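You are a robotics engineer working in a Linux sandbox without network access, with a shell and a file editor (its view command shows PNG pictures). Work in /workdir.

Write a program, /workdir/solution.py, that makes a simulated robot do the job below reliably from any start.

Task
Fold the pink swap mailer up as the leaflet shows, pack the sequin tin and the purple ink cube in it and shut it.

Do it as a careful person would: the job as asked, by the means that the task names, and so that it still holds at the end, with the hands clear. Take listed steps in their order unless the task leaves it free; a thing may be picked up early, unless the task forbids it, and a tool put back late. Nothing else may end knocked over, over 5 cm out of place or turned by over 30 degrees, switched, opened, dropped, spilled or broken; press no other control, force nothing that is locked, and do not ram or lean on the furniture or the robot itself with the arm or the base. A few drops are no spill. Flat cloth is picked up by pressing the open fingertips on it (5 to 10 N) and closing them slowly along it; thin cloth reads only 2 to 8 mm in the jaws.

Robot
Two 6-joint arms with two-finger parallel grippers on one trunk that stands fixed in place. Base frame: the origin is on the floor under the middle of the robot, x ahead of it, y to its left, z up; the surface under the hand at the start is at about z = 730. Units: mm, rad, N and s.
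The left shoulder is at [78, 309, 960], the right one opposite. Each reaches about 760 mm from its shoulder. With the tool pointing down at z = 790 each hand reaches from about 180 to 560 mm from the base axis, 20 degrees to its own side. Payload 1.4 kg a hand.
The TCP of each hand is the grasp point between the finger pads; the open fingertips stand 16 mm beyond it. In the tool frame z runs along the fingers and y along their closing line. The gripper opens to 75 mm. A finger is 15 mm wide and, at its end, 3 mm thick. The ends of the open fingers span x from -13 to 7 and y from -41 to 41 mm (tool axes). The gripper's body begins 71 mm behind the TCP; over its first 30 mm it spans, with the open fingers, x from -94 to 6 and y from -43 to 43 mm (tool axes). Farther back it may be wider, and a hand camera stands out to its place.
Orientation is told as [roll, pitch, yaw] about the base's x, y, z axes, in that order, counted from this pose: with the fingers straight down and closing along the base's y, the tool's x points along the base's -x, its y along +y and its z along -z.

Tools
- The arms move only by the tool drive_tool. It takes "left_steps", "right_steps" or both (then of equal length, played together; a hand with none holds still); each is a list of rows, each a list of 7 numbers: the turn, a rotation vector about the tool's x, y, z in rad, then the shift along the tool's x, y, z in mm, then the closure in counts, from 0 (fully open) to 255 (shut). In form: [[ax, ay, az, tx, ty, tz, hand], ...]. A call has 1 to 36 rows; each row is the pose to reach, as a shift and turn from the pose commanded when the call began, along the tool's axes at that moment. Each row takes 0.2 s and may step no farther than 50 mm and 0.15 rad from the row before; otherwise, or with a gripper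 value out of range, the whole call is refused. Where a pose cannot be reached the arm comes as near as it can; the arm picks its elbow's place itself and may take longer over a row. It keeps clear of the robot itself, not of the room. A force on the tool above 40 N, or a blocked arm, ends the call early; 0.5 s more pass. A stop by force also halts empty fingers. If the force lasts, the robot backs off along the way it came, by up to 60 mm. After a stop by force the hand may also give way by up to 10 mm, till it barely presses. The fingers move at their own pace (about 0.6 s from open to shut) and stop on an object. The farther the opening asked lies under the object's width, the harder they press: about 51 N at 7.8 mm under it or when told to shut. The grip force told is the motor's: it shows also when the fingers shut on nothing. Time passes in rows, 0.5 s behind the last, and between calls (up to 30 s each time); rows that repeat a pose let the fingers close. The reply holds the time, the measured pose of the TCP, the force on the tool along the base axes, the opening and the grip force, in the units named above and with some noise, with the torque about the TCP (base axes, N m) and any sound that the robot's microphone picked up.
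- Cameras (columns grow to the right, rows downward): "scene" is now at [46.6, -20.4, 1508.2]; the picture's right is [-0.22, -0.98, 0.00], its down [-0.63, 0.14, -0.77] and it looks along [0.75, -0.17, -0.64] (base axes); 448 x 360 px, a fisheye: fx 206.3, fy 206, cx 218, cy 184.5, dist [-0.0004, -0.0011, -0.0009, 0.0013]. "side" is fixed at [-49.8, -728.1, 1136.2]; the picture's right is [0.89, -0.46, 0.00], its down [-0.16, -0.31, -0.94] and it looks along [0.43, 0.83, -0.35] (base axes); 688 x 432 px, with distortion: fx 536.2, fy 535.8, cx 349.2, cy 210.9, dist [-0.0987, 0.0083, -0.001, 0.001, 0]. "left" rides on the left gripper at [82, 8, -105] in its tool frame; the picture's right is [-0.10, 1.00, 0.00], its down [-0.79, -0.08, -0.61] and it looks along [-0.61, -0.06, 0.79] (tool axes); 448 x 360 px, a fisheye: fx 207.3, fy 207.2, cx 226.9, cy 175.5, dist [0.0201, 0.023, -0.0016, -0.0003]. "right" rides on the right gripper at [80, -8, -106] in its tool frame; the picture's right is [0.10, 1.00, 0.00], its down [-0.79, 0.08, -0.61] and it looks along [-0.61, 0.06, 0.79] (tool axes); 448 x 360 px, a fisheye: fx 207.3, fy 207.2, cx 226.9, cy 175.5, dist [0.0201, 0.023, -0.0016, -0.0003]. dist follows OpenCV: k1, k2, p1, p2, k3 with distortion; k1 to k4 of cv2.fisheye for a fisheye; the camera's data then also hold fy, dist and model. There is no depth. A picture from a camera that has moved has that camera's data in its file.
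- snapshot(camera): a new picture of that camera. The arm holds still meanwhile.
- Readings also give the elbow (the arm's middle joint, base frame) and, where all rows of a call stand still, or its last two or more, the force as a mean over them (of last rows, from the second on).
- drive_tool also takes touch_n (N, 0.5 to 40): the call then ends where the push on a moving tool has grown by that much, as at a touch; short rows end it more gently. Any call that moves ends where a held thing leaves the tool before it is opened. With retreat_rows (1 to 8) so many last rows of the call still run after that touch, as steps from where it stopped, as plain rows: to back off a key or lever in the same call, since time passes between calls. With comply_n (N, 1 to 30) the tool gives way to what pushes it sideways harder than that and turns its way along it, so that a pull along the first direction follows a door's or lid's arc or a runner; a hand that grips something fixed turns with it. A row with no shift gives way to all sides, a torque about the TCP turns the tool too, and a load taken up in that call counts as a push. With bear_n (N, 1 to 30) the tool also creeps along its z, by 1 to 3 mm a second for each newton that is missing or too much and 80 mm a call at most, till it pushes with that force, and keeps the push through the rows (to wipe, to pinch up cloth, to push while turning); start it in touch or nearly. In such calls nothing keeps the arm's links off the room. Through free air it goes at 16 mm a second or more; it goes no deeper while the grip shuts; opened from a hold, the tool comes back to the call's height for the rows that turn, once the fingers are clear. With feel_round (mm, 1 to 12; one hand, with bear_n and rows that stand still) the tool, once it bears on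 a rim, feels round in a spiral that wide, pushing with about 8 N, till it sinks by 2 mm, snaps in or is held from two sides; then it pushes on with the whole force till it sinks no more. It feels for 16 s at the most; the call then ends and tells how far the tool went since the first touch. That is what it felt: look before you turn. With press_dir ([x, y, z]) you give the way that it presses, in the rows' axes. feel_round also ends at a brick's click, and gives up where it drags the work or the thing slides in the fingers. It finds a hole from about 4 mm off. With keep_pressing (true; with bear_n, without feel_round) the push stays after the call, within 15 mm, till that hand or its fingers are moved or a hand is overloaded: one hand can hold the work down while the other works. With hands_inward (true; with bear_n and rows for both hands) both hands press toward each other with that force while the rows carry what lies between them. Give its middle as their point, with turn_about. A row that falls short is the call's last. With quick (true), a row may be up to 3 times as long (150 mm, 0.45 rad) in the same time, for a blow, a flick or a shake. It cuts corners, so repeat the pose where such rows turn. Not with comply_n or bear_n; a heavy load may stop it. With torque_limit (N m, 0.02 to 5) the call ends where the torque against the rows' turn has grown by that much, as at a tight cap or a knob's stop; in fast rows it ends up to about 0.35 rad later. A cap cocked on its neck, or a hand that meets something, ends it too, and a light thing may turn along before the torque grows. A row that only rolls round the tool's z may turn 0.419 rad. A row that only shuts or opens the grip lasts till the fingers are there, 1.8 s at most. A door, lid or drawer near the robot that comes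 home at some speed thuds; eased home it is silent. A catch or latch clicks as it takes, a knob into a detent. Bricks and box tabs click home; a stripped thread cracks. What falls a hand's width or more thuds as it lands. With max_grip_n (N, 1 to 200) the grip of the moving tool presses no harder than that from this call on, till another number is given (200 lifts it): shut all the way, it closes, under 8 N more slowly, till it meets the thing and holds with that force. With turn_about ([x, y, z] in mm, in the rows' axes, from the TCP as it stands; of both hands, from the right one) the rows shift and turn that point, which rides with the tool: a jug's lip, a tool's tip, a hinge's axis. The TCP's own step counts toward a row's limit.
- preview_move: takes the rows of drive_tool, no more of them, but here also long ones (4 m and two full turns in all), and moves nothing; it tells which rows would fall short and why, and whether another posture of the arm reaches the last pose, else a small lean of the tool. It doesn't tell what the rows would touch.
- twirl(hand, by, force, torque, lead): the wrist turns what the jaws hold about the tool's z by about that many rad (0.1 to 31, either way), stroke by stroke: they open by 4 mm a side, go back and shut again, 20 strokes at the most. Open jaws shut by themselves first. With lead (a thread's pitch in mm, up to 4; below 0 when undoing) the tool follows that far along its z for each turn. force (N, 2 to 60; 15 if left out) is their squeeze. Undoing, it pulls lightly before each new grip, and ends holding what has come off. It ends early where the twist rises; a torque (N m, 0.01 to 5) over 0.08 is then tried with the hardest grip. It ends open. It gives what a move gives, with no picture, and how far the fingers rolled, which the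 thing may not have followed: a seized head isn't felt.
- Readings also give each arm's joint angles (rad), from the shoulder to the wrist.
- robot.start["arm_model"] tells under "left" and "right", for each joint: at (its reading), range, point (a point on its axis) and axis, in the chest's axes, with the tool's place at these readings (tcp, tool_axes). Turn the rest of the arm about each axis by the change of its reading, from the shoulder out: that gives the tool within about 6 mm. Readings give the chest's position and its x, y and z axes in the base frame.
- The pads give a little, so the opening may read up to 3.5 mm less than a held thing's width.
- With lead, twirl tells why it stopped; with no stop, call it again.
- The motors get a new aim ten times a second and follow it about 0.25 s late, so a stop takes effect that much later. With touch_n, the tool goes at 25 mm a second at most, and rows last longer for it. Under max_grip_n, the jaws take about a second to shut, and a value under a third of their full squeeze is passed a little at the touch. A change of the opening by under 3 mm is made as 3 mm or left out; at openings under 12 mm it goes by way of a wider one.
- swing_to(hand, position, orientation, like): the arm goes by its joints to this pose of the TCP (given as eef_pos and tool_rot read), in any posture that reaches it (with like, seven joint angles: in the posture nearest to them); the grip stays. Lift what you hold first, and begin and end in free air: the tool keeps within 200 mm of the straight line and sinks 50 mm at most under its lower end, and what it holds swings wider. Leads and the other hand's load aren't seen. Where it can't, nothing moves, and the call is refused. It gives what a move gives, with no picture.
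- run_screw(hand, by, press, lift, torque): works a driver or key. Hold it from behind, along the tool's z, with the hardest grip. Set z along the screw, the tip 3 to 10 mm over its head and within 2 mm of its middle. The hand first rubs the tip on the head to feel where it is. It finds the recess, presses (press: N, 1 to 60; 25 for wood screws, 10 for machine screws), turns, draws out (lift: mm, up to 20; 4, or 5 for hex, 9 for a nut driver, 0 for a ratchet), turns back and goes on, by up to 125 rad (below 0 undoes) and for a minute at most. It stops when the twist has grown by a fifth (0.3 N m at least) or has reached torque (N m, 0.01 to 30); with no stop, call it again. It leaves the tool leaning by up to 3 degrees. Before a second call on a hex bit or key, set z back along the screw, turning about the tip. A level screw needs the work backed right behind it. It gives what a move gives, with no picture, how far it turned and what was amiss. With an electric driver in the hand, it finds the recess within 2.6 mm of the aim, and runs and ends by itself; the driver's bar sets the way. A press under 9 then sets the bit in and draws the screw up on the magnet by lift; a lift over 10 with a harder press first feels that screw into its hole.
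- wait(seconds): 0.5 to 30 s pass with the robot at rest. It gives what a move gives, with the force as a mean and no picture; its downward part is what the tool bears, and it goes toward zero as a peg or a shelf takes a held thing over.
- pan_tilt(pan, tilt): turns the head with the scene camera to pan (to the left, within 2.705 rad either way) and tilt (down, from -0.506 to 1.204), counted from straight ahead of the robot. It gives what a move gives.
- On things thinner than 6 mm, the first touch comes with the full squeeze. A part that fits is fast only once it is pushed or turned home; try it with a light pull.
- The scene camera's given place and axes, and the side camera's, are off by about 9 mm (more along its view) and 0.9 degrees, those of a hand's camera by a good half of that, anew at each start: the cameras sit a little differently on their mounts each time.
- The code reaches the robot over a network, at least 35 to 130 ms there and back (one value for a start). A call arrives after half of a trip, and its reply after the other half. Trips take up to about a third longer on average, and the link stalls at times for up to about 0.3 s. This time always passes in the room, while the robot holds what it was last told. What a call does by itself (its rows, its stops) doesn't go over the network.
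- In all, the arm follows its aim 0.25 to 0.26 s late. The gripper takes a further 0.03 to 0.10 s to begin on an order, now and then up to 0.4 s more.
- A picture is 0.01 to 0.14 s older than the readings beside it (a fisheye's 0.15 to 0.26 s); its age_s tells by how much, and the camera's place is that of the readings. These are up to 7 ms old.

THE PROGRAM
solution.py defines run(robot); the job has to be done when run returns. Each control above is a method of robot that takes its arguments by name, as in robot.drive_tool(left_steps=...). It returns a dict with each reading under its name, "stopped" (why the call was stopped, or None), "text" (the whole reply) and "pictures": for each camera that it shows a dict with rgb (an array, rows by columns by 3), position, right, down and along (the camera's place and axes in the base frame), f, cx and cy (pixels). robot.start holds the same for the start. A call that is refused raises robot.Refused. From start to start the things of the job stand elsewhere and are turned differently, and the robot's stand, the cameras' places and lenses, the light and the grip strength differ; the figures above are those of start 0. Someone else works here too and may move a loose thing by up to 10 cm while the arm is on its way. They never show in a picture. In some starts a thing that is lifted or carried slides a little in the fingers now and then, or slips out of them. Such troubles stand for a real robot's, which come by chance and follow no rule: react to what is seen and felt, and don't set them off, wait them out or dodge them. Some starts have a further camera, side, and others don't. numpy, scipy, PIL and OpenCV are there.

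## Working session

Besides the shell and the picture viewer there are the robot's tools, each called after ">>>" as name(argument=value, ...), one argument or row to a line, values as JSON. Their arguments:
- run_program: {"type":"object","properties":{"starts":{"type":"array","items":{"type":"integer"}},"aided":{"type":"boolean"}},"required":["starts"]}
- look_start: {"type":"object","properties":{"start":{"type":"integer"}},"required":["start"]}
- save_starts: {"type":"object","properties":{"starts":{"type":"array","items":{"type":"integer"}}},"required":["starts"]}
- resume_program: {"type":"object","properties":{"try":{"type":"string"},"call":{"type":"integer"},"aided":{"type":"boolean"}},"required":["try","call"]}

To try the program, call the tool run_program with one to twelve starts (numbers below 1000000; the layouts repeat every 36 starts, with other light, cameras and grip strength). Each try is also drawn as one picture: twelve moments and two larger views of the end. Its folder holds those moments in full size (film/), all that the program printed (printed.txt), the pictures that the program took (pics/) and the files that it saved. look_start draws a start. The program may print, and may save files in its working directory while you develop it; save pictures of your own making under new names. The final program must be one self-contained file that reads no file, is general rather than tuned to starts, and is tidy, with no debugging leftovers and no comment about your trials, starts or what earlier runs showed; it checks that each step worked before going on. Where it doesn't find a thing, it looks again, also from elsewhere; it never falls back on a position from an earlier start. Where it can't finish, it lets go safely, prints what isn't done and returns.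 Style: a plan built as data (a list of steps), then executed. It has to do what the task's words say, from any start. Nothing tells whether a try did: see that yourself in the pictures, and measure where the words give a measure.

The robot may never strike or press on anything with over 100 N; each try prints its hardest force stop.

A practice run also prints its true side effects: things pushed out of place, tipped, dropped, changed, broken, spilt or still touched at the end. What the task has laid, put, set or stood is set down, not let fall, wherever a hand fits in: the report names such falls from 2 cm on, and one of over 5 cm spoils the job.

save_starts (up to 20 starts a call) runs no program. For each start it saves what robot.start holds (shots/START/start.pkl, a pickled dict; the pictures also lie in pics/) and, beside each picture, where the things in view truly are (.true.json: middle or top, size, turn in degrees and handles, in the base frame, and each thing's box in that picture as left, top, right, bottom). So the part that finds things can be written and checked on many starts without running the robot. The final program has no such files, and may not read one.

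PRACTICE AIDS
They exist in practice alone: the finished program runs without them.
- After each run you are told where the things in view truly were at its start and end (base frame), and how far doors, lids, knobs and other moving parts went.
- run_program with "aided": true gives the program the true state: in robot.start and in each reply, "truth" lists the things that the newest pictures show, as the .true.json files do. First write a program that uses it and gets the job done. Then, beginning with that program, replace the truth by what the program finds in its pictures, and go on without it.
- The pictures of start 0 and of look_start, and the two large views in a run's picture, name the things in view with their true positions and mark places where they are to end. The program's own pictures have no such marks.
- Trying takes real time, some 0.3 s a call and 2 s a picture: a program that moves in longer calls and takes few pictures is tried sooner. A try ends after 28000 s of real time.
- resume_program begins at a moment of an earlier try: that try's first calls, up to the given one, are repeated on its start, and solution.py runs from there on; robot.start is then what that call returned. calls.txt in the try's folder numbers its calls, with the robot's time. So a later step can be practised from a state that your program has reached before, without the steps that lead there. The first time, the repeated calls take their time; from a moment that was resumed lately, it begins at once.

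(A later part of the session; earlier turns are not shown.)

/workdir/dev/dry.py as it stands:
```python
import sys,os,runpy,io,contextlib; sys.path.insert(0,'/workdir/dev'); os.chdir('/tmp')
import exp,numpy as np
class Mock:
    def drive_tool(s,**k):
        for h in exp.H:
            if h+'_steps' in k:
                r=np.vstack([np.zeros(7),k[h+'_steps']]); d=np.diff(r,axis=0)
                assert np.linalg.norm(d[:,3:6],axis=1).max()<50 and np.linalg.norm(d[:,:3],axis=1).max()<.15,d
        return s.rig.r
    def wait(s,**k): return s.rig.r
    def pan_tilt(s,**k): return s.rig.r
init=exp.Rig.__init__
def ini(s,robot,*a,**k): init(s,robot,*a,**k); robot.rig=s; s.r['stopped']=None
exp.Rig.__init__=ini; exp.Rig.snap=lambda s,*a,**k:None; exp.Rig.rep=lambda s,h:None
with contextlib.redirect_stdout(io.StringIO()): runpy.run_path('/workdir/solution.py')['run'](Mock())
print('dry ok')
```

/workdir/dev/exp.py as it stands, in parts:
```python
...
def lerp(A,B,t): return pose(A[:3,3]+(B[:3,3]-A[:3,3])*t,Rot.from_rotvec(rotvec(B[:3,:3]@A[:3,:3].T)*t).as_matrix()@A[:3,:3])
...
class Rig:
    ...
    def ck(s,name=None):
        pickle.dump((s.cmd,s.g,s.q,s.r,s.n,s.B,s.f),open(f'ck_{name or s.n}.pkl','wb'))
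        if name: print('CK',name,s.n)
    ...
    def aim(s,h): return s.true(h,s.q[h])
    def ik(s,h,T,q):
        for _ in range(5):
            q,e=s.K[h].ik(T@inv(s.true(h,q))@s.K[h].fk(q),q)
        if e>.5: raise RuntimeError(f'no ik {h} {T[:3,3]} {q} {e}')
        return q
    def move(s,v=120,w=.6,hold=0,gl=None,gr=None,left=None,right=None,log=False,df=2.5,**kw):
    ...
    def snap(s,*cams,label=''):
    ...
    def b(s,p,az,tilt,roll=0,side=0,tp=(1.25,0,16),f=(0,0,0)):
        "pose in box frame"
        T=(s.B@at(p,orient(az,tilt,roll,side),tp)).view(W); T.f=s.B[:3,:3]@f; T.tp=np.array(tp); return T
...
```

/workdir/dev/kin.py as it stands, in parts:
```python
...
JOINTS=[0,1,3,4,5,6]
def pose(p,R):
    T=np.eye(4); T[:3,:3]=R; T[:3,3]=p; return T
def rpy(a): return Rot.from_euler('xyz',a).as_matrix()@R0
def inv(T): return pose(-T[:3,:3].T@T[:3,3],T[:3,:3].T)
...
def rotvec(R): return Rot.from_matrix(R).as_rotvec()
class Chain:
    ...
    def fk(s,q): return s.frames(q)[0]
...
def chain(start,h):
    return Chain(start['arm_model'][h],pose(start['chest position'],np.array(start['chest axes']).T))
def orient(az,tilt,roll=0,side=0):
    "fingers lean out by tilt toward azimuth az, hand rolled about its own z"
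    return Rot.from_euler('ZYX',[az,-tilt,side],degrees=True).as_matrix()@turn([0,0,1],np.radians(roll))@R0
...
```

View /workdir/dev/sheet.jpg

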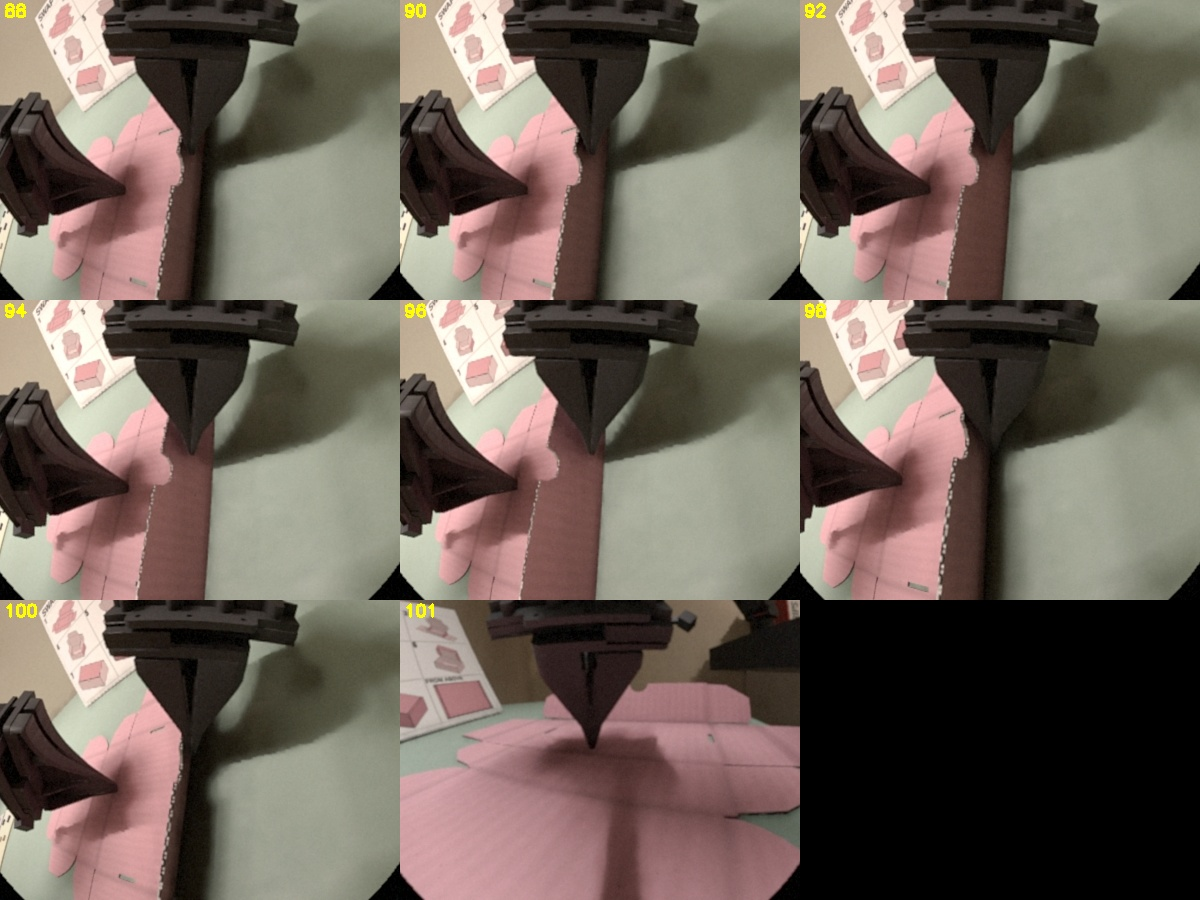

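```bash
cd /workdir
cat > solution.py <<'E'
import sys; sys.path.insert(0,'/workdir/dev')
from exp import *
def run(robot):
    s0=robot.start; K={h:chain(s0,h) for h in H}; rng=np.random.default_rng(1)
    cmd={h:pose(s0[h+'_eef_pos'],rpy(s0[h+'_tool_rot'])) for h in H}; q={h:K[h].at for h in H}; log=[]
    for i in range(60):
        G={}
        for h,sg in zip(H,(1,-1)):
            while True:
                if i%6==0: T=pose([rng.uniform(330,480),sg*rng.uniform(110,250),rng.uniform(800,860)],orient(-sg*rng.uniform(20,70),rng.uniform(10,45),rng.uniform(-70,70)))
                else: T=pose(cmd[h][:3,3]+rng.normal(0,12,3),Rot.from_rotvec(rng.normal(0,.04,3)).as_matrix()@cmd[h][:3,:3])
                if K[h].ik(T,q[h])[1]<.1 and T[2,3]>790 and sg*T[1,3]>90 and 310<T[0,3]<500: break
            G[h]=T
        n=14 if i%6==0 else 4; a={}; Q={}
        for h in H:
            P=[lerp(cmd[h],G[h],k/n) for k in range(1,n+1)]; Q[h]=[q[h]]
            for T in P: q[h]=K[h].ik(T,q[h])[0]; Q[h].append(q[h])
            a[h+'_steps']=[[*rotvec((D:=inv(cmd[h])@T)[:3,:3]),*D[:3,3],0] for T in P]; cmd[h]=G[h]
        r=robot.drive_tool(**a)
        if r['stopped'] or any('reach' in k for k in r): print(i,r['text'][:200]); break
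        log.append((Q,{k:v for k,v in r.items() if k!='pictures'}))
    pickle.dump((K,log),open('lag.pkl','wb'))
E
```

```text
(no output)
```

>>> run_program(
  starts=[8,11],
  aided=true,
)

```text
start 8: the program ran to its end; ended at 103 s after 60 calls; force stops 0; side effects: none; picture: runs/033_start8/film.png
truly, at the start (base frame, mm): pink swap mailer middle [347.0, 42.0, 731.0], turned -96.0 degrees; sequin tin middle [397.0, -184.0, 739.0], turned -117.0 degrees; pink swap mailer inside top [351.0, 42.0, 732.0], turned -96.0 degrees; purple ink cube middle [545.0, 195.0, 739.0], turned 31.0 degrees; pink swap mailer right inner wall middle [331.0, -114.0, 731.0], turned to -0.0 degrees (shut 90.0, open 0.0); pink swap mailer right wall top middle [334.0, -88.0, 731.0], turned to -0.0 degrees (shut 90.0, open 0.0); pink swap mailer right outer wall middle [336.0, -62.0, 731.0], turned to -0.0 degrees (shut 90.0, open 0.0); pink swap mailer left inner wall middle [363.0, 198.0, 731.0], turned to -0.0 degrees (shut 90.0, open 0.0); pink swap mailer left wall top middle [360.0, 173.0, 731.0], turned to -0.0 degrees (shut 90.0, open 0.0); pink swap mailer right front ear middle [264.0, -50.0, 731.0], turned to -0.0 degrees (shut 90.0, open 0.0); pink swap mailer left outer wall middle [357.0, 147.0, 731.0], turned to -0.0 degrees (shut 90.0, open 0.0); pink swap mailer left front ear middle [284.0, 149.0, 731.0], turned to -0.0 degrees (shut 90.0, open 0.0); pink swap mailer right back ear middle [410.0, -65.0, 731.0], turned to 0.0 degrees (shut 90.0, open 0.0); pink swap mailer left back ear middle [430.0, 134.0, 731.0], turned to 0.0 degrees (shut 90.0, open 0.0); pink swap mailer front wall middle [273.0, 50.0, 731.0], turned to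 0.0 degrees (shut 90.0, open 0.0); pink swap mailer right lid wing middle [488.0, -63.0, 731.0], turned to 0.0 degrees (shut 90.0, open 0.0)
truly, at the end (base frame, mm): pink swap mailer middle [347.0, 42.0, 731.0], turned -96.0 degrees; sequin tin middle [397.0, -184.0, 739.0], turned -117.0 degrees; pink swap mailer inside top [351.0, 42.0, 732.0], turned -96.0 degrees; purple ink cube middle [545.0, 195.0, 739.0], turned 31.0 degrees; pink swap mailer left wall top middle [360.0, 173.0, 731.0], turned to -0.0 degrees (shut 90.0, open 0.0); pink swap mailer left outer wall middle [357.0, 147.0, 731.0], turned to -0.0 degrees (shut 90.0, open 0.0); pink swap mailer left inner wall middle [363.0, 198.0, 731.0], turned to -0.0 degrees (shut 90.0, open 0.0); pink swap mailer left front ear middle [284.0, 149.0, 731.0], turned to -0.0 degrees (shut 90.0, open 0.0); pink swap mailer left back ear middle [430.0, 134.0, 731.0], turned to 0.0 degrees (shut 90.0, open 0.0); pink swap mailer right inner wall middle [331.0, -114.0, 731.0], turned to -0.0 degrees (shut 90.0, open 0.0); pink swap mailer right wall top middle [334.0, -88.0, 731.0], turned to -0.0 degrees (shut 90.0, open 0.0); pink swap mailer front wall middle [273.0, 50.0, 731.0], turned to 0.0 degrees (shut 90.0, open 0.0); pink swap mailer back wall middle [422.0, 35.0, 731.0], turned to -0.0 degrees (shut 90.0, open 0.0); pink swap mailer right outer wall middle [336.0, -62.0, 731.0], turned to -0.0 degrees (shut 90.0, open 0.0); pink swap mailer right back ear middle [410.0, -65.0, 731.0], turned to 0.0 degrees (shut 90.0, open 0.0); pink swap mailer left lid wing middle [506.0, 116.0, 731.0], turned to 0.0 degrees (shut 90.0, open 0.0)
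truly, parts that move: pink swap mailer right inner wall turns from 90 (shut) to 0 (open) degrees: -0 at the start, -0 to -0 on the way, -0 at the end; pink swap mailer right wall top turns from 90 (shut) to 0 (open) degrees: -0 at the start, -0 to -0 on the way, -0 at the end; pink swap mailer right outer wall turns from 90 (shut) to 0 (open) degrees: -0 at the start, -0 to -0 on the way, -0 at the end; pink swap mailer left inner wall turns from 90 (shut) to 0 (open) degrees: -0 at the start, -0 to -0 on the way, -0 at the end; pink swap mailer left wall top turns from 90 (shut) to 0 (open) degrees: -0 at the start, -0 to -0 on the way, -0 at the end; pink swap mailer right front ear turns from 90 (shut) to 0 (open) degrees: -0 at the start, -0 to -0 on the way, -0 at the end; pink swap mailer left outer wall turns from 90 (shut) to 0 (open) degrees: -0 at the start, -0 to -0 on the way, -0 at the end; pink swap mailer left front ear turns from 90 (shut) to 0 (open) degrees: -0 at the start, -0 to -0 on the way, -0 at the end

start 11: the program ran to its end; ended at 103 s after 60 calls; force stops 0; side effects: none; picture: runs/033_start11/film.png
truly, at the start (base frame, mm): pink swap mailer middle [296.0, -14.0, 731.0], turned -94.0 degrees; sequin tin middle [311.0, -447.0, 739.0], turned -111.0 degrees; pink swap mailer inside top [300.0, -15.0, 732.0], turned -94.0 degrees; purple ink cube middle [434.0, 153.0, 739.0], turned -171.0 degrees; purple pennant middle [352.0, 460.0, 738.0], turned -90.0 degrees; letter r sticker middle [422.0, 485.0, 738.0], turned -90.0 degrees; yellow pennant middle [352.0, 535.0, 738.0], turned -90.0 degrees; beige release board middle [387.0, 532.0, 732.0], turned -90.0 degrees; teal pennant middle [282.0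, 485.0, 738.0], turned -90.0 degrees; letter t sticker middle [492.0, 460.0, 738.0], turned -90.0 degrees; letter c sticker middle [422.0, 585.0, 738.0], turned -90.0 degrees; letter u sticker middle [492.0, 535.0, 738.0], turned -90.0 degrees; pink pennant middle [282.0, 585.0, 738.0], turned -90.0 degrees; pink swap mailer right inner wall middle [285.0, -171.0, 731.0], turned to -0.0 degrees (shut 90.0, open 0.0); pink swap mailer right wall top middle [287.0, -145.0, 731.0], turned to -0.0 degrees (shut 90.0, open 0.0); pink swap mailer right back ear middle [362.0, -119.0, 731.0], turned to 0.0 degrees (shut 90.0, open 0.0)
truly, at the end (base frame, mm): pink swap mailer middle [296.0, -14.0, 731.0], turned -94.0 degrees; sequin tin middle [311.0, -447.0, 739.0], turned -111.0 degrees; pink swap mailer inside top [300.0, -15.0, 732.0], turned -94.0 degrees; purple ink cube middle [434.0, 153.0, 739.0], turned -171.0 degrees; pink swap mailer left inner wall middle [307.0, 142.0, 731.0], turned to -0.0 degrees (shut 90.0, open 0.0); pink swap mailer left wall top middle [305.0, 117.0, 731.0], turned to -0.0 degrees (shut 90.0, open 0.0); pink swap mailer right inner wall middle [285.0, -171.0, 731.0], turned to -0.0 degrees (shut 90.0, open 0.0); pink swap mailer right back ear middle [362.0, -119.0, 731.0], turned to 0.0 degrees (shut 90.0, open 0.0); pink swap mailer left outer wall middle [304.0, 90.0, 731.0], turned to -0.0 degrees (shut 90.0, open 0.0); pink swap mailer right wall top middle [287.0, -145.0, 731.0], turned to -0.0 degrees (shut 90.0, open 0.0); pink swap mailer left back ear middle [376.0, 81.0, 731.0], turned to 0.0 degrees (shut 90.0, open 0.0); pink swap mailer right outer wall middle [289.0, -119.0, 731.0], turned to -0.0 degrees (shut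 90.0, open 0.0); pink swap mailer right lid wing middle [440.0, -115.0, 731.0], turned to 0.0 degrees (shut 90.0, open 0.0); pink swap mailer left front ear middle [230.0, 91.0, 731.0], turned to -0.0 degrees (shut 90.0, open 0.0); pink swap mailer left lid wing middle [453.0, 65.0, 731.0], turned to 0.0 degrees (shut 90.0, open 0.0); pink swap mailer right front ear middle [216.0, -109.0, 731.0], turned to -0.0 degrees (shut 90.0, open 0.0)
truly, parts that move: pink swap mailer right inner wall turns from 90 (shut) to 0 (open) degrees: -0 at the start, -0 to -0 on the way, -0 at the end; pink swap mailer right wall top turns from 90 (shut) to 0 (open) degrees: -0 at the start, -0 to -0 on the way, -0 at the end; pink swap mailer right back ear turns from 90 (shut) to 0 (open) degrees: 0 at the start, 0 to 0 on the way, 0 at the end; pink swap mailer right lid wing turns from 90 (shut) to 0 (open) degrees: 0 at the start, 0 to 0 on the way, 0 at the end; pink swap mailer left inner wall turns from 90 (shut) to 0 (open) degrees: -0 at the start, -0 to -0 on the way, -0 at the end; pink swap mailer lid turns from 90 (shut) to 0 (open) degrees: -0 at the start, -0 to -0 on the way, -0 at the end; pink swap mailer tuck flap turns from 90 (shut) to 0 (open) degrees: -0 at the start, -0 to -0 on the way, -0 at the end; pink swap mailer left wall top turns from 90 (shut) to 0 (open) degrees: -0 at the start, -0 to -0 on the way, -0 at the end
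```

```bash
cd /workdir && cat > /tmp/lag.py <<'E'
import sys; sys.path.insert(0,'/workdir/dev')
from exp import *
from scipy.optimize import least_squares
np.set_printoptions(precision=3,suppress=True,linewidth=150)
for st in (8,11):
    K,log=pickle.load(open(f'/workdir/runs/033_start{st}/lag.pkl','rb'))
    for h in H:
        qm=np.array([np.array(r[h+'_joint angles'])[JOINTS] for Q,r in log]); qc=np.array([Q[h][-1] for Q,r in log])
        # refine from eef
        qe=np.array([K[h].ik(pose(r[h+'_eef_pos'],rpy(r[h+'_tool_rot'])),q)[0] for (Q,r),q in zip(log,qm)])
        print(st,h,'joint vs eef',np.abs(qe-qm).max(0))
        grav=np.array([np.cross(A,(F@[-30,0,-90,1])[:3]-P)[:,2]/1000 for F,P,A in map(K[h].frames,qc)])
        pred=np.zeros_like(qm)
        for j in range(6):
            def sim(x):
                out=[]
                for i,(Q,r) in enumerate(log):
                    q=qm[i-1,j] if i else Q[h][0][j]; b=x[0]+x[3]*abs(grav[i,j]); sag=x[1]+x[2]*grav[i,j]
                    for c in Q[h]: q=np.clip(q,c[j]+sag-b,c[j]+sag+b)
                    out.append(q)
                return np.array(out)
            s=least_squares(lambda x:np.r_[sim(x)-qm[:,j],x[2:]*.01],[.01,0,0,0]); pred[:,j]=sim(s.x)
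            print('  j',j,'b,off,sagG,bG (mrad)',(s.x*1000).round(1),'rms',(np.std(s.fun)*1000).round(2),'raw',(np.sqrt(np.mean((qm-qc)[:,j]**2))*1000).round(1),'g',grav[:,j].mean().round(2))
        d=lambda A,B:np.array([np.linalg.norm(K[h].fk(a)[:3,3]-K[h].fk(b)[:3,3]) for a,b in zip(A,B)])
        print('  tip raw',d(qc,qm).mean().round(1),d(qc,qm).max().round(1),'model',d(pred,qm).mean().round(1),d(pred,qm).max().round(1))
E
python3 /tmp/lag.py
```

```text
8 left joint vs eef [0.002 0.002 0.003 0.003 0.003 0.003]
  j 0 b,off,sagG,bG (mrad) [ 2.4 -1.   0.   0. ] rms 1.59 raw 2.9 g 0.0
  j 1 b,off,sagG,bG (mrad) [ 1.2 -2.2 -1.   9.5] rms 2.33 raw 5.0 g -0.31
  j 2 b,off,sagG,bG (mrad) [  1.3  -1.3 -10.1   6. ] rms 2.86 raw 4.0 g -0.24
  j 3 b,off,sagG,bG (mrad) [-1.1  2.8 -2.  88.4] rms 3.59 raw 5.9 g -0.05
  j 4 b,off,sagG,bG (mrad) [ 3.2  0.4 21.6 14. ] rms 2.41 raw 4.0 g -0.02
  j 5 b,off,sagG,bG (mrad) [   2.6   -1.4 -130.6 -145.5] rms 2.61 raw 3.9 g 0.0
  tip raw 1.7 4.0 model 1.0 2.4
8 right joint vs eef [0.002 0.002 0.003 0.004 0.002 0.003]
  j 0 b,off,sagG,bG (mrad) [ 1.7 -0.3  0.   0. ] rms 2.23 raw 2.8 g 0.0
  j 1 b,off,sagG,bG (mrad) [-1.8  1.3 -1.  17.1] rms 2.15 raw 4.6 g -0.35
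  j 2 b,off,sagG,bG (mrad) [ 11.9   0.9  -1.9 -35. ] rms 3.46 raw 4.8 g -0.25
  j 3 b,off,sagG,bG (mrad) [ 0.4 -1.5 18.8 59.7] rms 4.08 raw 6.0 g -0.05
  j 4 b,off,sagG,bG (mrad) [   3.3   -1.6 -122.2  -41.8] rms 2.62 raw 4.1 g -0.01
  j 5 b,off,sagG,bG (mrad) [   3.1    1.7   27.6 -220. ] rms 2.66 raw 4.3 g -0.0
  tip raw 1.7 4.2 model 1.1 2.6
11 left joint vs eef [0.002 0.003 0.003 0.004 0.002 0.003]
  j 0 b,off,sagG,bG (mrad) [ 2.4 -1.1  0.   0. ] rms 2.18 raw 3.2 g 0.0
  j 1 b,off,sagG,bG (mrad) [-0.6 -1.1 -1.6 15.5] rms 2.61 raw 5.0 g -0.31
  j 2 b,off,sagG,bG (mrad) [  6.5   3.2   3.1 -15.3] rms 3.74 raw 5.1 g -0.24
  j 3 b,off,sagG,bG (mrad) [ 1.3 -2.  -7.3 35.9] rms 3.74 raw 5.0 g -0.05
  j 4 b,off,sagG,bG (mrad) [ 3.1  0.8 57.1 16.8] rms 2.92 raw 4.2 g -0.02
  j 5 b,off,sagG,bG (mrad) [   2.5   -1.7 -127.1 -164.8] rms 2.61 raw 3.9 g 0.0
  tip raw 1.7 3.2 model 1.1 2.4
11 right joint vs eef [0.002 0.002 0.003 0.003 0.003 0.003]
  j 0 b,off,sagG,bG (mrad) [2.1 0.4 0.  0. ] rms 2.08 raw 3.0 g 0.0
  j 1 b,off,sagG,bG (mrad) [-0.9 -0.6 -4.3 15.8] rms 2.66 raw 5.2 g -0.35
  j 2 b,off,sagG,bG (mrad) [ 0.8  4.2 13.6  6.6] rms 3.54 raw 4.4 g -0.25
  j 3 b,off,sagG,bG (mrad) [  4.   -1.3 -22.7 -22.4] rms 3.86 raw 4.9 g -0.05
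  j 4 b,off,sagG,bG (mrad) [  3.6   0.2 -43.8 -26.3] rms 2.6 raw 4.3 g -0.01
  j 5 b,off,sagG,bG (mrad) [  2.1  -0.1 183.1 176.2] rms 2.55 raw 3.7 g -0.0
  tip raw 1.7 3.6 model 1.1 2.8
```

```bash
cd /workdir
cat > solution.py <<'E'
import sys; sys.path.insert(0,'/workdir/dev')
from exp import *
cs=lambda a:(np.cos(np.radians(a)),np.sin(np.radians(a)))
def run(robot):
    R=Rig(robot,8,('031_start8',84))
    L=lambda x,y,z,f=0:R.b([x,y,z],-60,40,f=(0,0,-f))
    def S(w,r=39,off=3,lean=35,k=1):
        c,s=cs(w); F=k*(20+.75*w)/r; return R.b([25,-51-r*c-off*s,r*s-off*c+1],90,lean,-90,f=(0,F*s,F*c))
    R.move(left=[L(25,40,20)],right=[R.b([25,-115,50],90,40,-90)],gr=255)
    R.move(left=[L(25,40,3),L(25,40,3,14)],right=[R.b([25,-110,12],90,40,-90),S(28,lean=40,k=0)],v=50)
    R.move(right=[S(w) for w in (45,60,80,95)],log=True); R.snap('right')
    for w in (108,120,135,150):
        R.move(right=[S(w)],log=True); R.snap('right')
    R.move(right=[S(172),S(172,k=1.5)],log=True); R.snap('right')
    R.move(right=[S(150,k=.6),S(120,k=.3),S(90,k=0),S(60,k=0)],log=True); R.snap('right','left')
E
python3 dev/dry.py
```

```text
dry ok
```

>>> resume_program(
  try="031_start8",
  call=84,
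  aided=true,
)

```text
start 8: the program ran to its end; ended at 135 s after 17 calls; force stops 0; side effects: swap box is still touched; picture: runs/034_start8/film.png
truly, at the start (base frame, mm): pink swap mailer middle [347.0, 42.0, 731.0], turned -96.0 degrees; sequin tin middle [397.0, -184.0, 739.0], turned -117.0 degrees; pink swap mailer inside top [351.0, 42.0, 732.0], turned -96.0 degrees; purple ink cube middle [545.0, 195.0, 739.0], turned 31.0 degrees; pink swap mailer right inner wall middle [331.0, -114.0, 731.0], turned to -0.0 degrees (shut 90.0, open 0.0); pink swap mailer right wall top middle [334.0, -88.0, 731.0], turned to -0.0 degrees (shut 90.0, open 0.0); pink swap mailer right outer wall middle [336.0, -62.0, 731.0], turned to -0.0 degrees (shut 90.0, open 0.0); pink swap mailer left inner wall middle [363.0, 198.0, 731.0], turned to -0.0 degrees (shut 90.0, open 0.0); pink swap mailer left wall top middle [360.0, 173.0, 731.0], turned to -0.0 degrees (shut 90.0, open 0.0); pink swap mailer right front ear middle [264.0, -50.0, 731.0], turned to -0.0 degrees (shut 90.0, open 0.0); pink swap mailer left outer wall middle [357.0, 147.0, 731.0], turned to -0.0 degrees (shut 90.0, open 0.0); pink swap mailer left front ear middle [284.0, 149.0, 731.0], turned to -0.0 degrees (shut 90.0, open 0.0); pink swap mailer right back ear middle [410.0, -65.0, 731.0], turned to 0.0 degrees (shut 90.0, open 0.0); pink swap mailer left back ear middle [430.0, 134.0, 731.0], turned to 0.0 degrees (shut 90.0, open 0.0); pink swap mailer front wall middle [273.0, 50.0, 731.0], turned to 0.0 degrees (shut 90.0, open 0.0); pink swap mailer right lid wing middle [488.0, -63.0, 731.0], turned to 0.0 degrees (shut 90.0, open 0.0)
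truly, at the end (base frame, mm): pink swap mailer middle [388.0, -2.0, 731.0], turned -15.0 degrees; sequin tin middle [561.0, -282.0, 739.0], turned -117.0 degrees; pink swap mailer inside top [389.0, 2.0, 732.0], turned -15.0 degrees; purple ink cube middle [499.0, 342.0, 739.0], turned 42.0 degrees; pink swap mailer back wall middle [408.0, 71.0, 731.0], turned to 0.1 degrees (shut 90.0, open 0.0); pink swap mailer front wall middle [374.0, -55.0, 754.0], turned to 78.3 degrees (shut 90.0, open 0.0); pink swap mailer right front ear middle [469.0, -84.0, 752.0], turned to -8.3 degrees (shut 90.0, open 0.0); pink swap mailer right back ear middle [504.0, 43.0, 731.0], turned to 0.4 degrees (shut 90.0, open 0.0); pink swap mailer right outer wall middle [490.0, -29.0, 731.0], turned to -0.0 degrees (shut 90.0, open 0.0); pink swap mailer lid middle [427.0, 142.0, 731.0], turned to -0.1 degrees (shut 90.0, open 0.0); pink swap mailer right wall top middle [515.0, -36.0, 731.0], turned to 1.2 degrees (shut 90.0, open 0.0); pink swap mailer left back ear middle [310.0, 95.0, 731.0], turned to 0.6 degrees (shut 90.0, open 0.0); pink swap mailer right lid wing middle [514.0, 121.0, 731.0], turned to 0.3 degrees (shut 90.0, open 0.0); pink swap mailer left front ear middle [276.0, -33.0, 752.0], turned to -10.0 degrees (shut 90.0, open 0.0); pink swap mailer left outer wall middle [287.0, 26.0, 731.0], turned to 0.2 degrees (shut 90.0, open 0.0); pink swap mailer right inner wall middle [540.0, -42.0, 732.0], turned to 0.1 degrees (shut 90.0, open 0.0)
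truly, parts that move: pink swap mailer right inner wall turns from 90 (shut) to 0 (open) degrees: -0 at the start, -0 to 0.1 on the way, 0.1 at the end; pink swap mailer right wall top turns from 90 (shut) to 0 (open) degrees: -0 at the start, -0.1 to 1.5 on the way, 1.2 at the end; pink swap mailer right outer wall turns from 90 (shut) to 0 (open) degrees: -0 at the start, -1 to 0.4 on the way, -0 at the end; pink swap mailer left inner wall turns from 90 (shut) to 0 (open) degrees: -0 at the start, -0 to -0 on the way, -0 at the end; pink swap mailer left wall top turns from 90 (shut) to 0 (open) degrees: -0 at the start, -0 to -0 on the way, -0 at the end; pink swap mailer right front ear turns from 90 (shut) to 0 (open) degrees: -0 at the start, -22.9 to 9.6 on the way, -8.3 at the end; pink swap mailer left outer wall turns from 90 (shut) to 0 (open) degrees: -0 at the start, -0 to 0.6 on the way, 0.2 at the end; pink swap mailer left front ear turns from 90 (shut) to 0 (open) degrees: -0 at the start, -22.6 to -0 on the way, -10 at the end
  r aim [ 25.  -50.6  40.1] dev [ 0.2 -1.2 -1.1] [-0.1 -0.1  0.1] F [-0.4 -2.9 -0.5] gap 0.0
88  ([388.0, -3.0, 732.0], -15.0, 1) FW=90 RFE=9
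  r aim [ 25.  -41.8  39. ] dev [-0.7 -1.9 -1. ] [0.  0.  0.1] F [-1.4 -4.   1.4] gap 0.0
90  ([388.0, -3.0, 731.0], -15.0, 0) FW=101 RFE=9
  r aim [ 25.  -34.1  36.3] dev [ 0.8 -5.8 -1.4] [-0.5  0.3 -0.1] F [-2.1 -5.6  3.7] gap 0.0
92  ([388.0, -3.0, 731.0], -15.0, 0) FW=108 RFE=8 ROW=-1 RWT=1
  r aim [ 25.  -25.5  30.7] dev [ 0.2 -4.7 -2.6] [-0.8  0.2  0.1] F [-1.4 -2.4  2. ] gap 0.0
94  ([388.0, -2.0, 731.0], -15.0, 0) FW=125 RFE=1 RWT=1
  r aim [ 25.  -18.7  23.1] dev [ 0.8 -5.9 -0.9] [-0.8  0.1 -0.3] F [-1.3 -3.7  4.9] gap 0.0
96  ([388.0, -2.0, 731.0], -15.0, 0) FW=139 LFE=-3 RFE=-2 RWT=1
  r aim [ 25.  -12.8   9.4] dev [ 0.1 -8.8  6.5] [-1.2  1.1 -0.2] F [-0.9 -7.4 13.6] gap 0.0
98  ([388.0, -2.0, 731.0], -15.0, 0) FW=149 LFE=-22 RFE=-22 RWT=1
  r aim [ 25.  -73.1  33.3] dev [ 1.2  0.2 -4.1] [-0.2  0.3 -0.4] F [1.  0.3 0. ] gap 0.0
101  ([388.0, -2.0, 731.0], -15.0, 0) FW=78 LFE=-10 RFE=-8 RWT=1
```

```bash
cd /workdir
cat > solution.py <<'E'
import sys; sys.path.insert(0,'/workdir/dev')
from exp import *
cs=lambda a:(np.cos(np.radians(a)),np.sin(np.radians(a)))
def run(robot):
    R=Rig(robot,8,('034_start8',101))
    L=lambda x,y,z,f=0:R.b([x,y,z],-60,40,f=(0,0,-f))
    Q=lambda x,y,z,f=0:R.b([x,y,z],55,25,f=(0,0,-f))
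    P=lambda y,z,f=(0,0,0),t=2:R.b([0,y,z],-90,t,90,tp=(1.25,18.4,16),f=f)
    R.move(left=[L(25,40,3),L(25,60,80)],right=[R.b([25,-90,50],90,35,-90),R.b([25,-90,90],90,35,-90)])
    R.move(left=[P(246,30)],right=[Q(0,25,80)],gl=128)
    R.move(right=[Q(0,25,3),Q(0,25,3,20)],v=60)
    R.move(left=[P(246,12),P(246,0),P(246,0,(0,0,-3)),P(240.5,0,(0,-4,-3))],v=40,log=True)
    R.ck('tuck')
    def A(a,N=4,T=.3,r=150):
        c,s=cs(a); return P(240.4-r+r*c,r*s,(0,-N*c-T*s,-N*s+T*c))
    for a in (3,7,12,20,30):
        R.move(left=[A(a-3),A(a)],v=40,log=True); R.snap('left')
    R.move(left=[A(30,0,0),P(255,70)],df=9); R.snap('left','right')
E
python3 dev/dry.py
```

```text
dry ok
```

>>> resume_program(
  try="034_start8",
  call=101,
  aided=true,
)

```text
start 8: the program ran to its end; ended at 154 s after 17 calls; force stops 0; side effects: swap box is still touched; picture: runs/035_start8/film.png
truly, at the start (base frame, mm): pink swap mailer middle [347.0, 42.0, 731.0], turned -96.0 degrees; sequin tin middle [397.0, -184.0, 739.0], turned -117.0 degrees; pink swap mailer inside top [351.0, 42.0, 732.0], turned -96.0 degrees; purple ink cube middle [545.0, 195.0, 739.0], turned 31.0 degrees; pink swap mailer right inner wall middle [331.0, -114.0, 731.0], turned to -0.0 degrees (shut 90.0, open 0.0); pink swap mailer right wall top middle [334.0, -88.0, 731.0], turned to -0.0 degrees (shut 90.0, open 0.0); pink swap mailer right outer wall middle [336.0, -62.0, 731.0], turned to -0.0 degrees (shut 90.0, open 0.0); pink swap mailer left inner wall middle [363.0, 198.0, 731.0], turned to -0.0 degrees (shut 90.0, open 0.0); pink swap mailer left wall top middle [360.0, 173.0, 731.0], turned to -0.0 degrees (shut 90.0, open 0.0); pink swap mailer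 right front ear middle [264.0, -50.0, 731.0], turned to -0.0 degrees (shut 90.0, open 0.0); pink swap mailer left outer wall middle [357.0, 147.0, 731.0], turned to -0.0 degrees (shut 90.0, open 0.0); pink swap mailer left front ear middle [284.0, 149.0, 731.0], turned to -0.0 degrees (shut 90.0, open 0.0); pink swap mailer right back ear middle [410.0, -65.0, 731.0], turned to 0.0 degrees (shut 90.0, open 0.0); pink swap mailer left back ear middle [430.0, 134.0, 731.0], turned to 0.0 degrees (shut 90.0, open 0.0); pink swap mailer front wall middle [273.0, 50.0, 731.0], turned to 0.0 degrees (shut 90.0, open 0.0); pink swap mailer right lid wing middle [488.0, -63.0, 731.0], turned to 0.0 degrees (shut 90.0, open 0.0)
truly, at the end (base frame, mm): pink swap mailer middle [388.0, -2.0, 731.0], turned -15.0 degrees; sequin tin middle [561.0, -282.0, 739.0], turned -117.0 degrees; pink swap mailer inside top [389.0, 2.0, 732.0], turned -15.0 degrees; purple ink cube middle [499.0, 342.0, 739.0], turned 42.0 degrees; pink swap mailer back wall middle [408.0, 71.0, 731.0], turned to -0.0 degrees (shut 90.0, open 0.0); pink swap mailer front wall middle [374.0, -56.0, 754.0], turned to 78.2 degrees (shut 90.0, open 0.0); pink swap mailer tuck flap middle [446.0, 210.0, 732.0], turned to 0.8 degrees (shut 90.0, open 0.0); pink swap mailer left outer wall middle [287.0, 26.0, 731.0], turned to 0.2 degrees (shut 90.0, open 0.0); pink swap mailer left back ear middle [311.0, 95.0, 731.0], turned to 0.6 degrees (shut 90.0, open 0.0); pink swap mailer right outer wall middle [490.0, -29.0, 731.0], turned to 0.0 degrees (shut 90.0, open 0.0); pink swap mailer right back ear middle [504.0, 43.0, 731.0], turned to 0.4 degrees (shut 90.0, open 0.0); pink swap mailer left front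 ear middle [276.0, -33.0, 752.0], turned to -10.0 degrees (shut 90.0, open 0.0); pink swap mailer lid middle [427.0, 142.0, 731.0], turned to 0.5 degrees (shut 90.0, open 0.0); pink swap mailer left wall top middle [262.0, 32.0, 731.0], turned to 0.0 degrees (shut 90.0, open 0.0); pink swap mailer right front ear middle [470.0, -84.0, 752.0], turned to -8.3 degrees (shut 90.0, open 0.0); pink swap mailer right wall top middle [515.0, -36.0, 731.0], turned to 1.2 degrees (shut 90.0, open 0.0)
truly, parts that move: pink swap mailer right inner wall turns from 90 (shut) to 0 (open) degrees: -0 at the start, -0 to 0.1 on the way, 0.1 at the end; pink swap mailer right wall top turns from 90 (shut) to 0 (open) degrees: -0 at the start, -0.1 to 1.5 on the way, 1.2 at the end; pink swap mailer right outer wall turns from 90 (shut) to 0 (open) degrees: -0 at the start, -1 to 0.4 on the way, 0 at the end; pink swap mailer left inner wall turns from 90 (shut) to 0 (open) degrees: -0 at the start, -0 to -0 on the way, -0 at the end; pink swap mailer left wall top turns from 90 (shut) to 0 (open) degrees: -0 at the start, -0 to -0 on the way, 0 at the end; pink swap mailer right front ear turns from 90 (shut) to 0 (open) degrees: -0 at the start, -22.9 to 9.6 on the way, -8.3 at the end; pink swap mailer left outer wall turns from 90 (shut) to 0 (open) degrees: -0 at the start, -0 to 0.6 on the way, 0.2 at the end; pink swap mailer left front ear turns from 90 (shut) to 0 (open) degrees: -0 at the start, -22.6 to -0 on the way, -10 at the end
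  l aim [  0.  240.5  -0. ] dev [-0.2 -1.9 -0.6] [-1.1  0.   0.1] F [1.2 3.9 1.8] gap 37.2
CK tuck 105
  l aim [  0.  240.2   7.8] dev [-1.4 -2.5 -5.3] [-1.1  0.3 -0. ] F [ 0.4  2.9 -0.8] gap 37.2
107  ([388.0, -2.0, 731.0], -15.0, 0) FW=78 LFE=-10
  l aim [  0.  239.3  18.3] dev [-0.7 -1.7 -3.3] [-1.   0.1 -0. ] F [ 2.6  4.3 -1.8] gap 37.5
109  ([388.0, -2.0, 731.0], -15.0, 0) BW=2 FW=78 L=2 LFE=-10
  l aim [  0.  237.1  31.2] dev [-0.3 -0.9 -3.9] [-0.9  0.1  0. ] F [-0.3  4.8 -0.7] gap 37.5
111  ([388.0, -2.0, 731.0], -15.0, 0) BW=4 FW=78 L=5 LFE=-10
  l aim [  0.  231.4  51.3] dev [-0.2  0.5 -5.7] [-0.8  0.2 -0. ] F [-0.4  4.   1. ] gap 37.5
113  ([388.0, -2.0, 731.0], -15.0, 0) BW=6 FW=78 L=9 LFE=-10 TF=2
  l aim [  0.  220.3  75. ] dev [ -1.1 -14.3  -6.3] [-2.6  0.3 -0.8] F [-1.5 -0.5 -0.1] gap 37.0
115  ([388.0, -2.0, 731.0], -15.0, 0) FW=78 LFE=-10 RFE=-8
118  ([388.0, -2.0, 731.0], -15.0, 0) FW=78 LFE=-10 RFE=-8 RWT=1
```

View /workdir/dev/sheet.jpg

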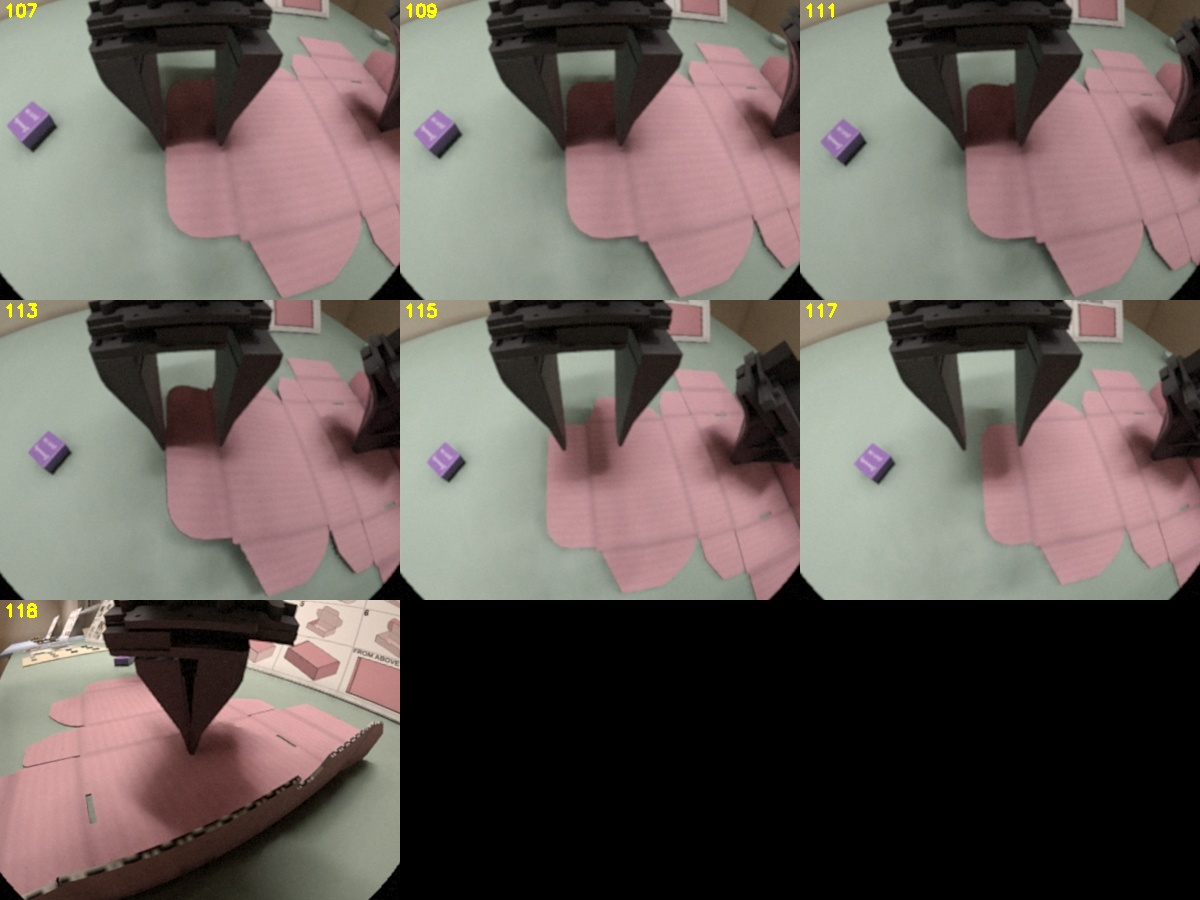

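```bash
cd /workdir
cat > solution.py <<'E'
import sys; sys.path.insert(0,'/workdir/dev')
from exp import *
cs=lambda a:np.array((np.cos(np.radians(a)),np.sin(np.radians(a))))
def run(robot):
    R=Rig(robot,8,('027_start8',43))
    Q=lambda x,y,z,f=0:R.b([x,y,z],70,38,f=(0,0,-f))
    P=lambda y,z,f=(0,0,0),t=2:R.b([0,y,z],-90,t,90,tp=(1.25,18.4,16),f=f)
    R.move(left=[P(246,30)],right=[Q(0,62,40)],gl=128,gr=255)
    R.move(right=[Q(0,62,3),Q(0,62,3,20)],v=60)
    R.move(left=[P(246,12),P(246,0),P(246,0,(0,0,-3)),P(240.5,0,(0,-4,-3))],v=40,log=True)
    def A(a,N=4,T=.45,r=141):
        c,s=cs(a); return P(240.4-r+r*c,r*s,(0,-N*c-T*s,-N*s+T*c))
    R.move(left=[A(a) for a in (0,3,10,20,30,40,48)],v=100,log=True); R.snap('left','right')
    R.move(left=[A(48,0,0),A(45,0,0,160),P(255,70)],df=9); R.snap('left','right')
    def G(hinge,a,d=10): return R.b([0,*(hinge+d*cs(a)+[0,.75])],-90,90-a,90)
    h=np.array([99,0])+99.5*cs(10)
    R.move(left=[G(h+[45,10],35)],gl=85)
    R.move(left=[G(h+[30,1],35),G(h+[0,1],35)],v=50,log=True); R.snap('left')
    R.move(gl=255,hold=4,log=True); R.snap('left','right'); R.ck('tuck')
    R.move(right=[Q(0,62,3),Q(0,62,20),Q(0,-70,20),Q(0,-70,3),Q(0,-70,3,20)],v=80)
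    def C(f,b,l,t): return G(np.array([-51,0])+102*cs(f)+48*cs(f+b)+99.5*cs(f+b+l),f+b+l+t)
    R.move(left=[C(5,12,12,10),C(30,12,8,0),C(50,15,8,0),C(72,15,8,0)],log=True); R.snap('left','right')
    R.move(left=[C(50,15,8,0),C(30,20,8,0),C(10,30,8,0)],log=True)
    R.move(right=[Q(0,-70,3),Q(0,-60,40)],left=[C(5,30,8,0),C(0,35,8,0)]); R.snap('left','right')
    R.move(right=[Q(0,-15,20),Q(0,-15,3),Q(0,-15,3,20)],v=80)
    R.move(left=[C(0,60,15,0),C(0,80,20,0),C(0,97,20,-5)],log=True); R.snap('left','right')
    R.move(left=[C(0,80,15,0),C(0,55,10,0)],log=True)
    R.move(gl=100,hold=2); T=R.aim('left'); R.move(left=[T@pose([0,0,-60],np.eye(3))]); R.snap('left','right')
E
python3 dev/dry.py
```

```text
Traceback (most recent call last):
  File "/workdir/dev/dry.py", line 15, in <module>
    with contextlib.redirect_stdout(io.StringIO()): runpy.run_path('/workdir/solution.py')['run'](Mock())
                                                    ~~~~~~~~~~~~~~~~~~~~~~~~~~~~~~~~~~~~~~~~~~~~~^^^^^^^^
  File "/workdir/solution.py", line 17, in run
    R.move(left=[G(h+[45,10],35)],gl=85)
    ~~~~~~^^^^^^^^^^^^^^^^^^^^^^^^^^^^^^
  File "/workdir/dev/exp.py", line 50, in move
    s.q[h]=s.ik(h,lerp(P[i],P[i+1],k/n),s.q[h])
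           ~~~~^^^^^^^^^^^^^^^^^^^^^^^^^^^^^^^^
  File "/workdir/dev/exp.py", line 36, in ik
    if e>.5: raise RuntimeError(f'no ik {h} {T[:3,3]} {q} {e}')
             ^^^^^^^^^^^^^^^^^^^^^^^^^^^^^^^^^^^^^^^^^^^^^^^^^^
RuntimeError: no ik left [474.99 224.85 783.86] [-0.04  1.49  0.33  1.54  0.84 -0.6 ] 55.50204331865095
```

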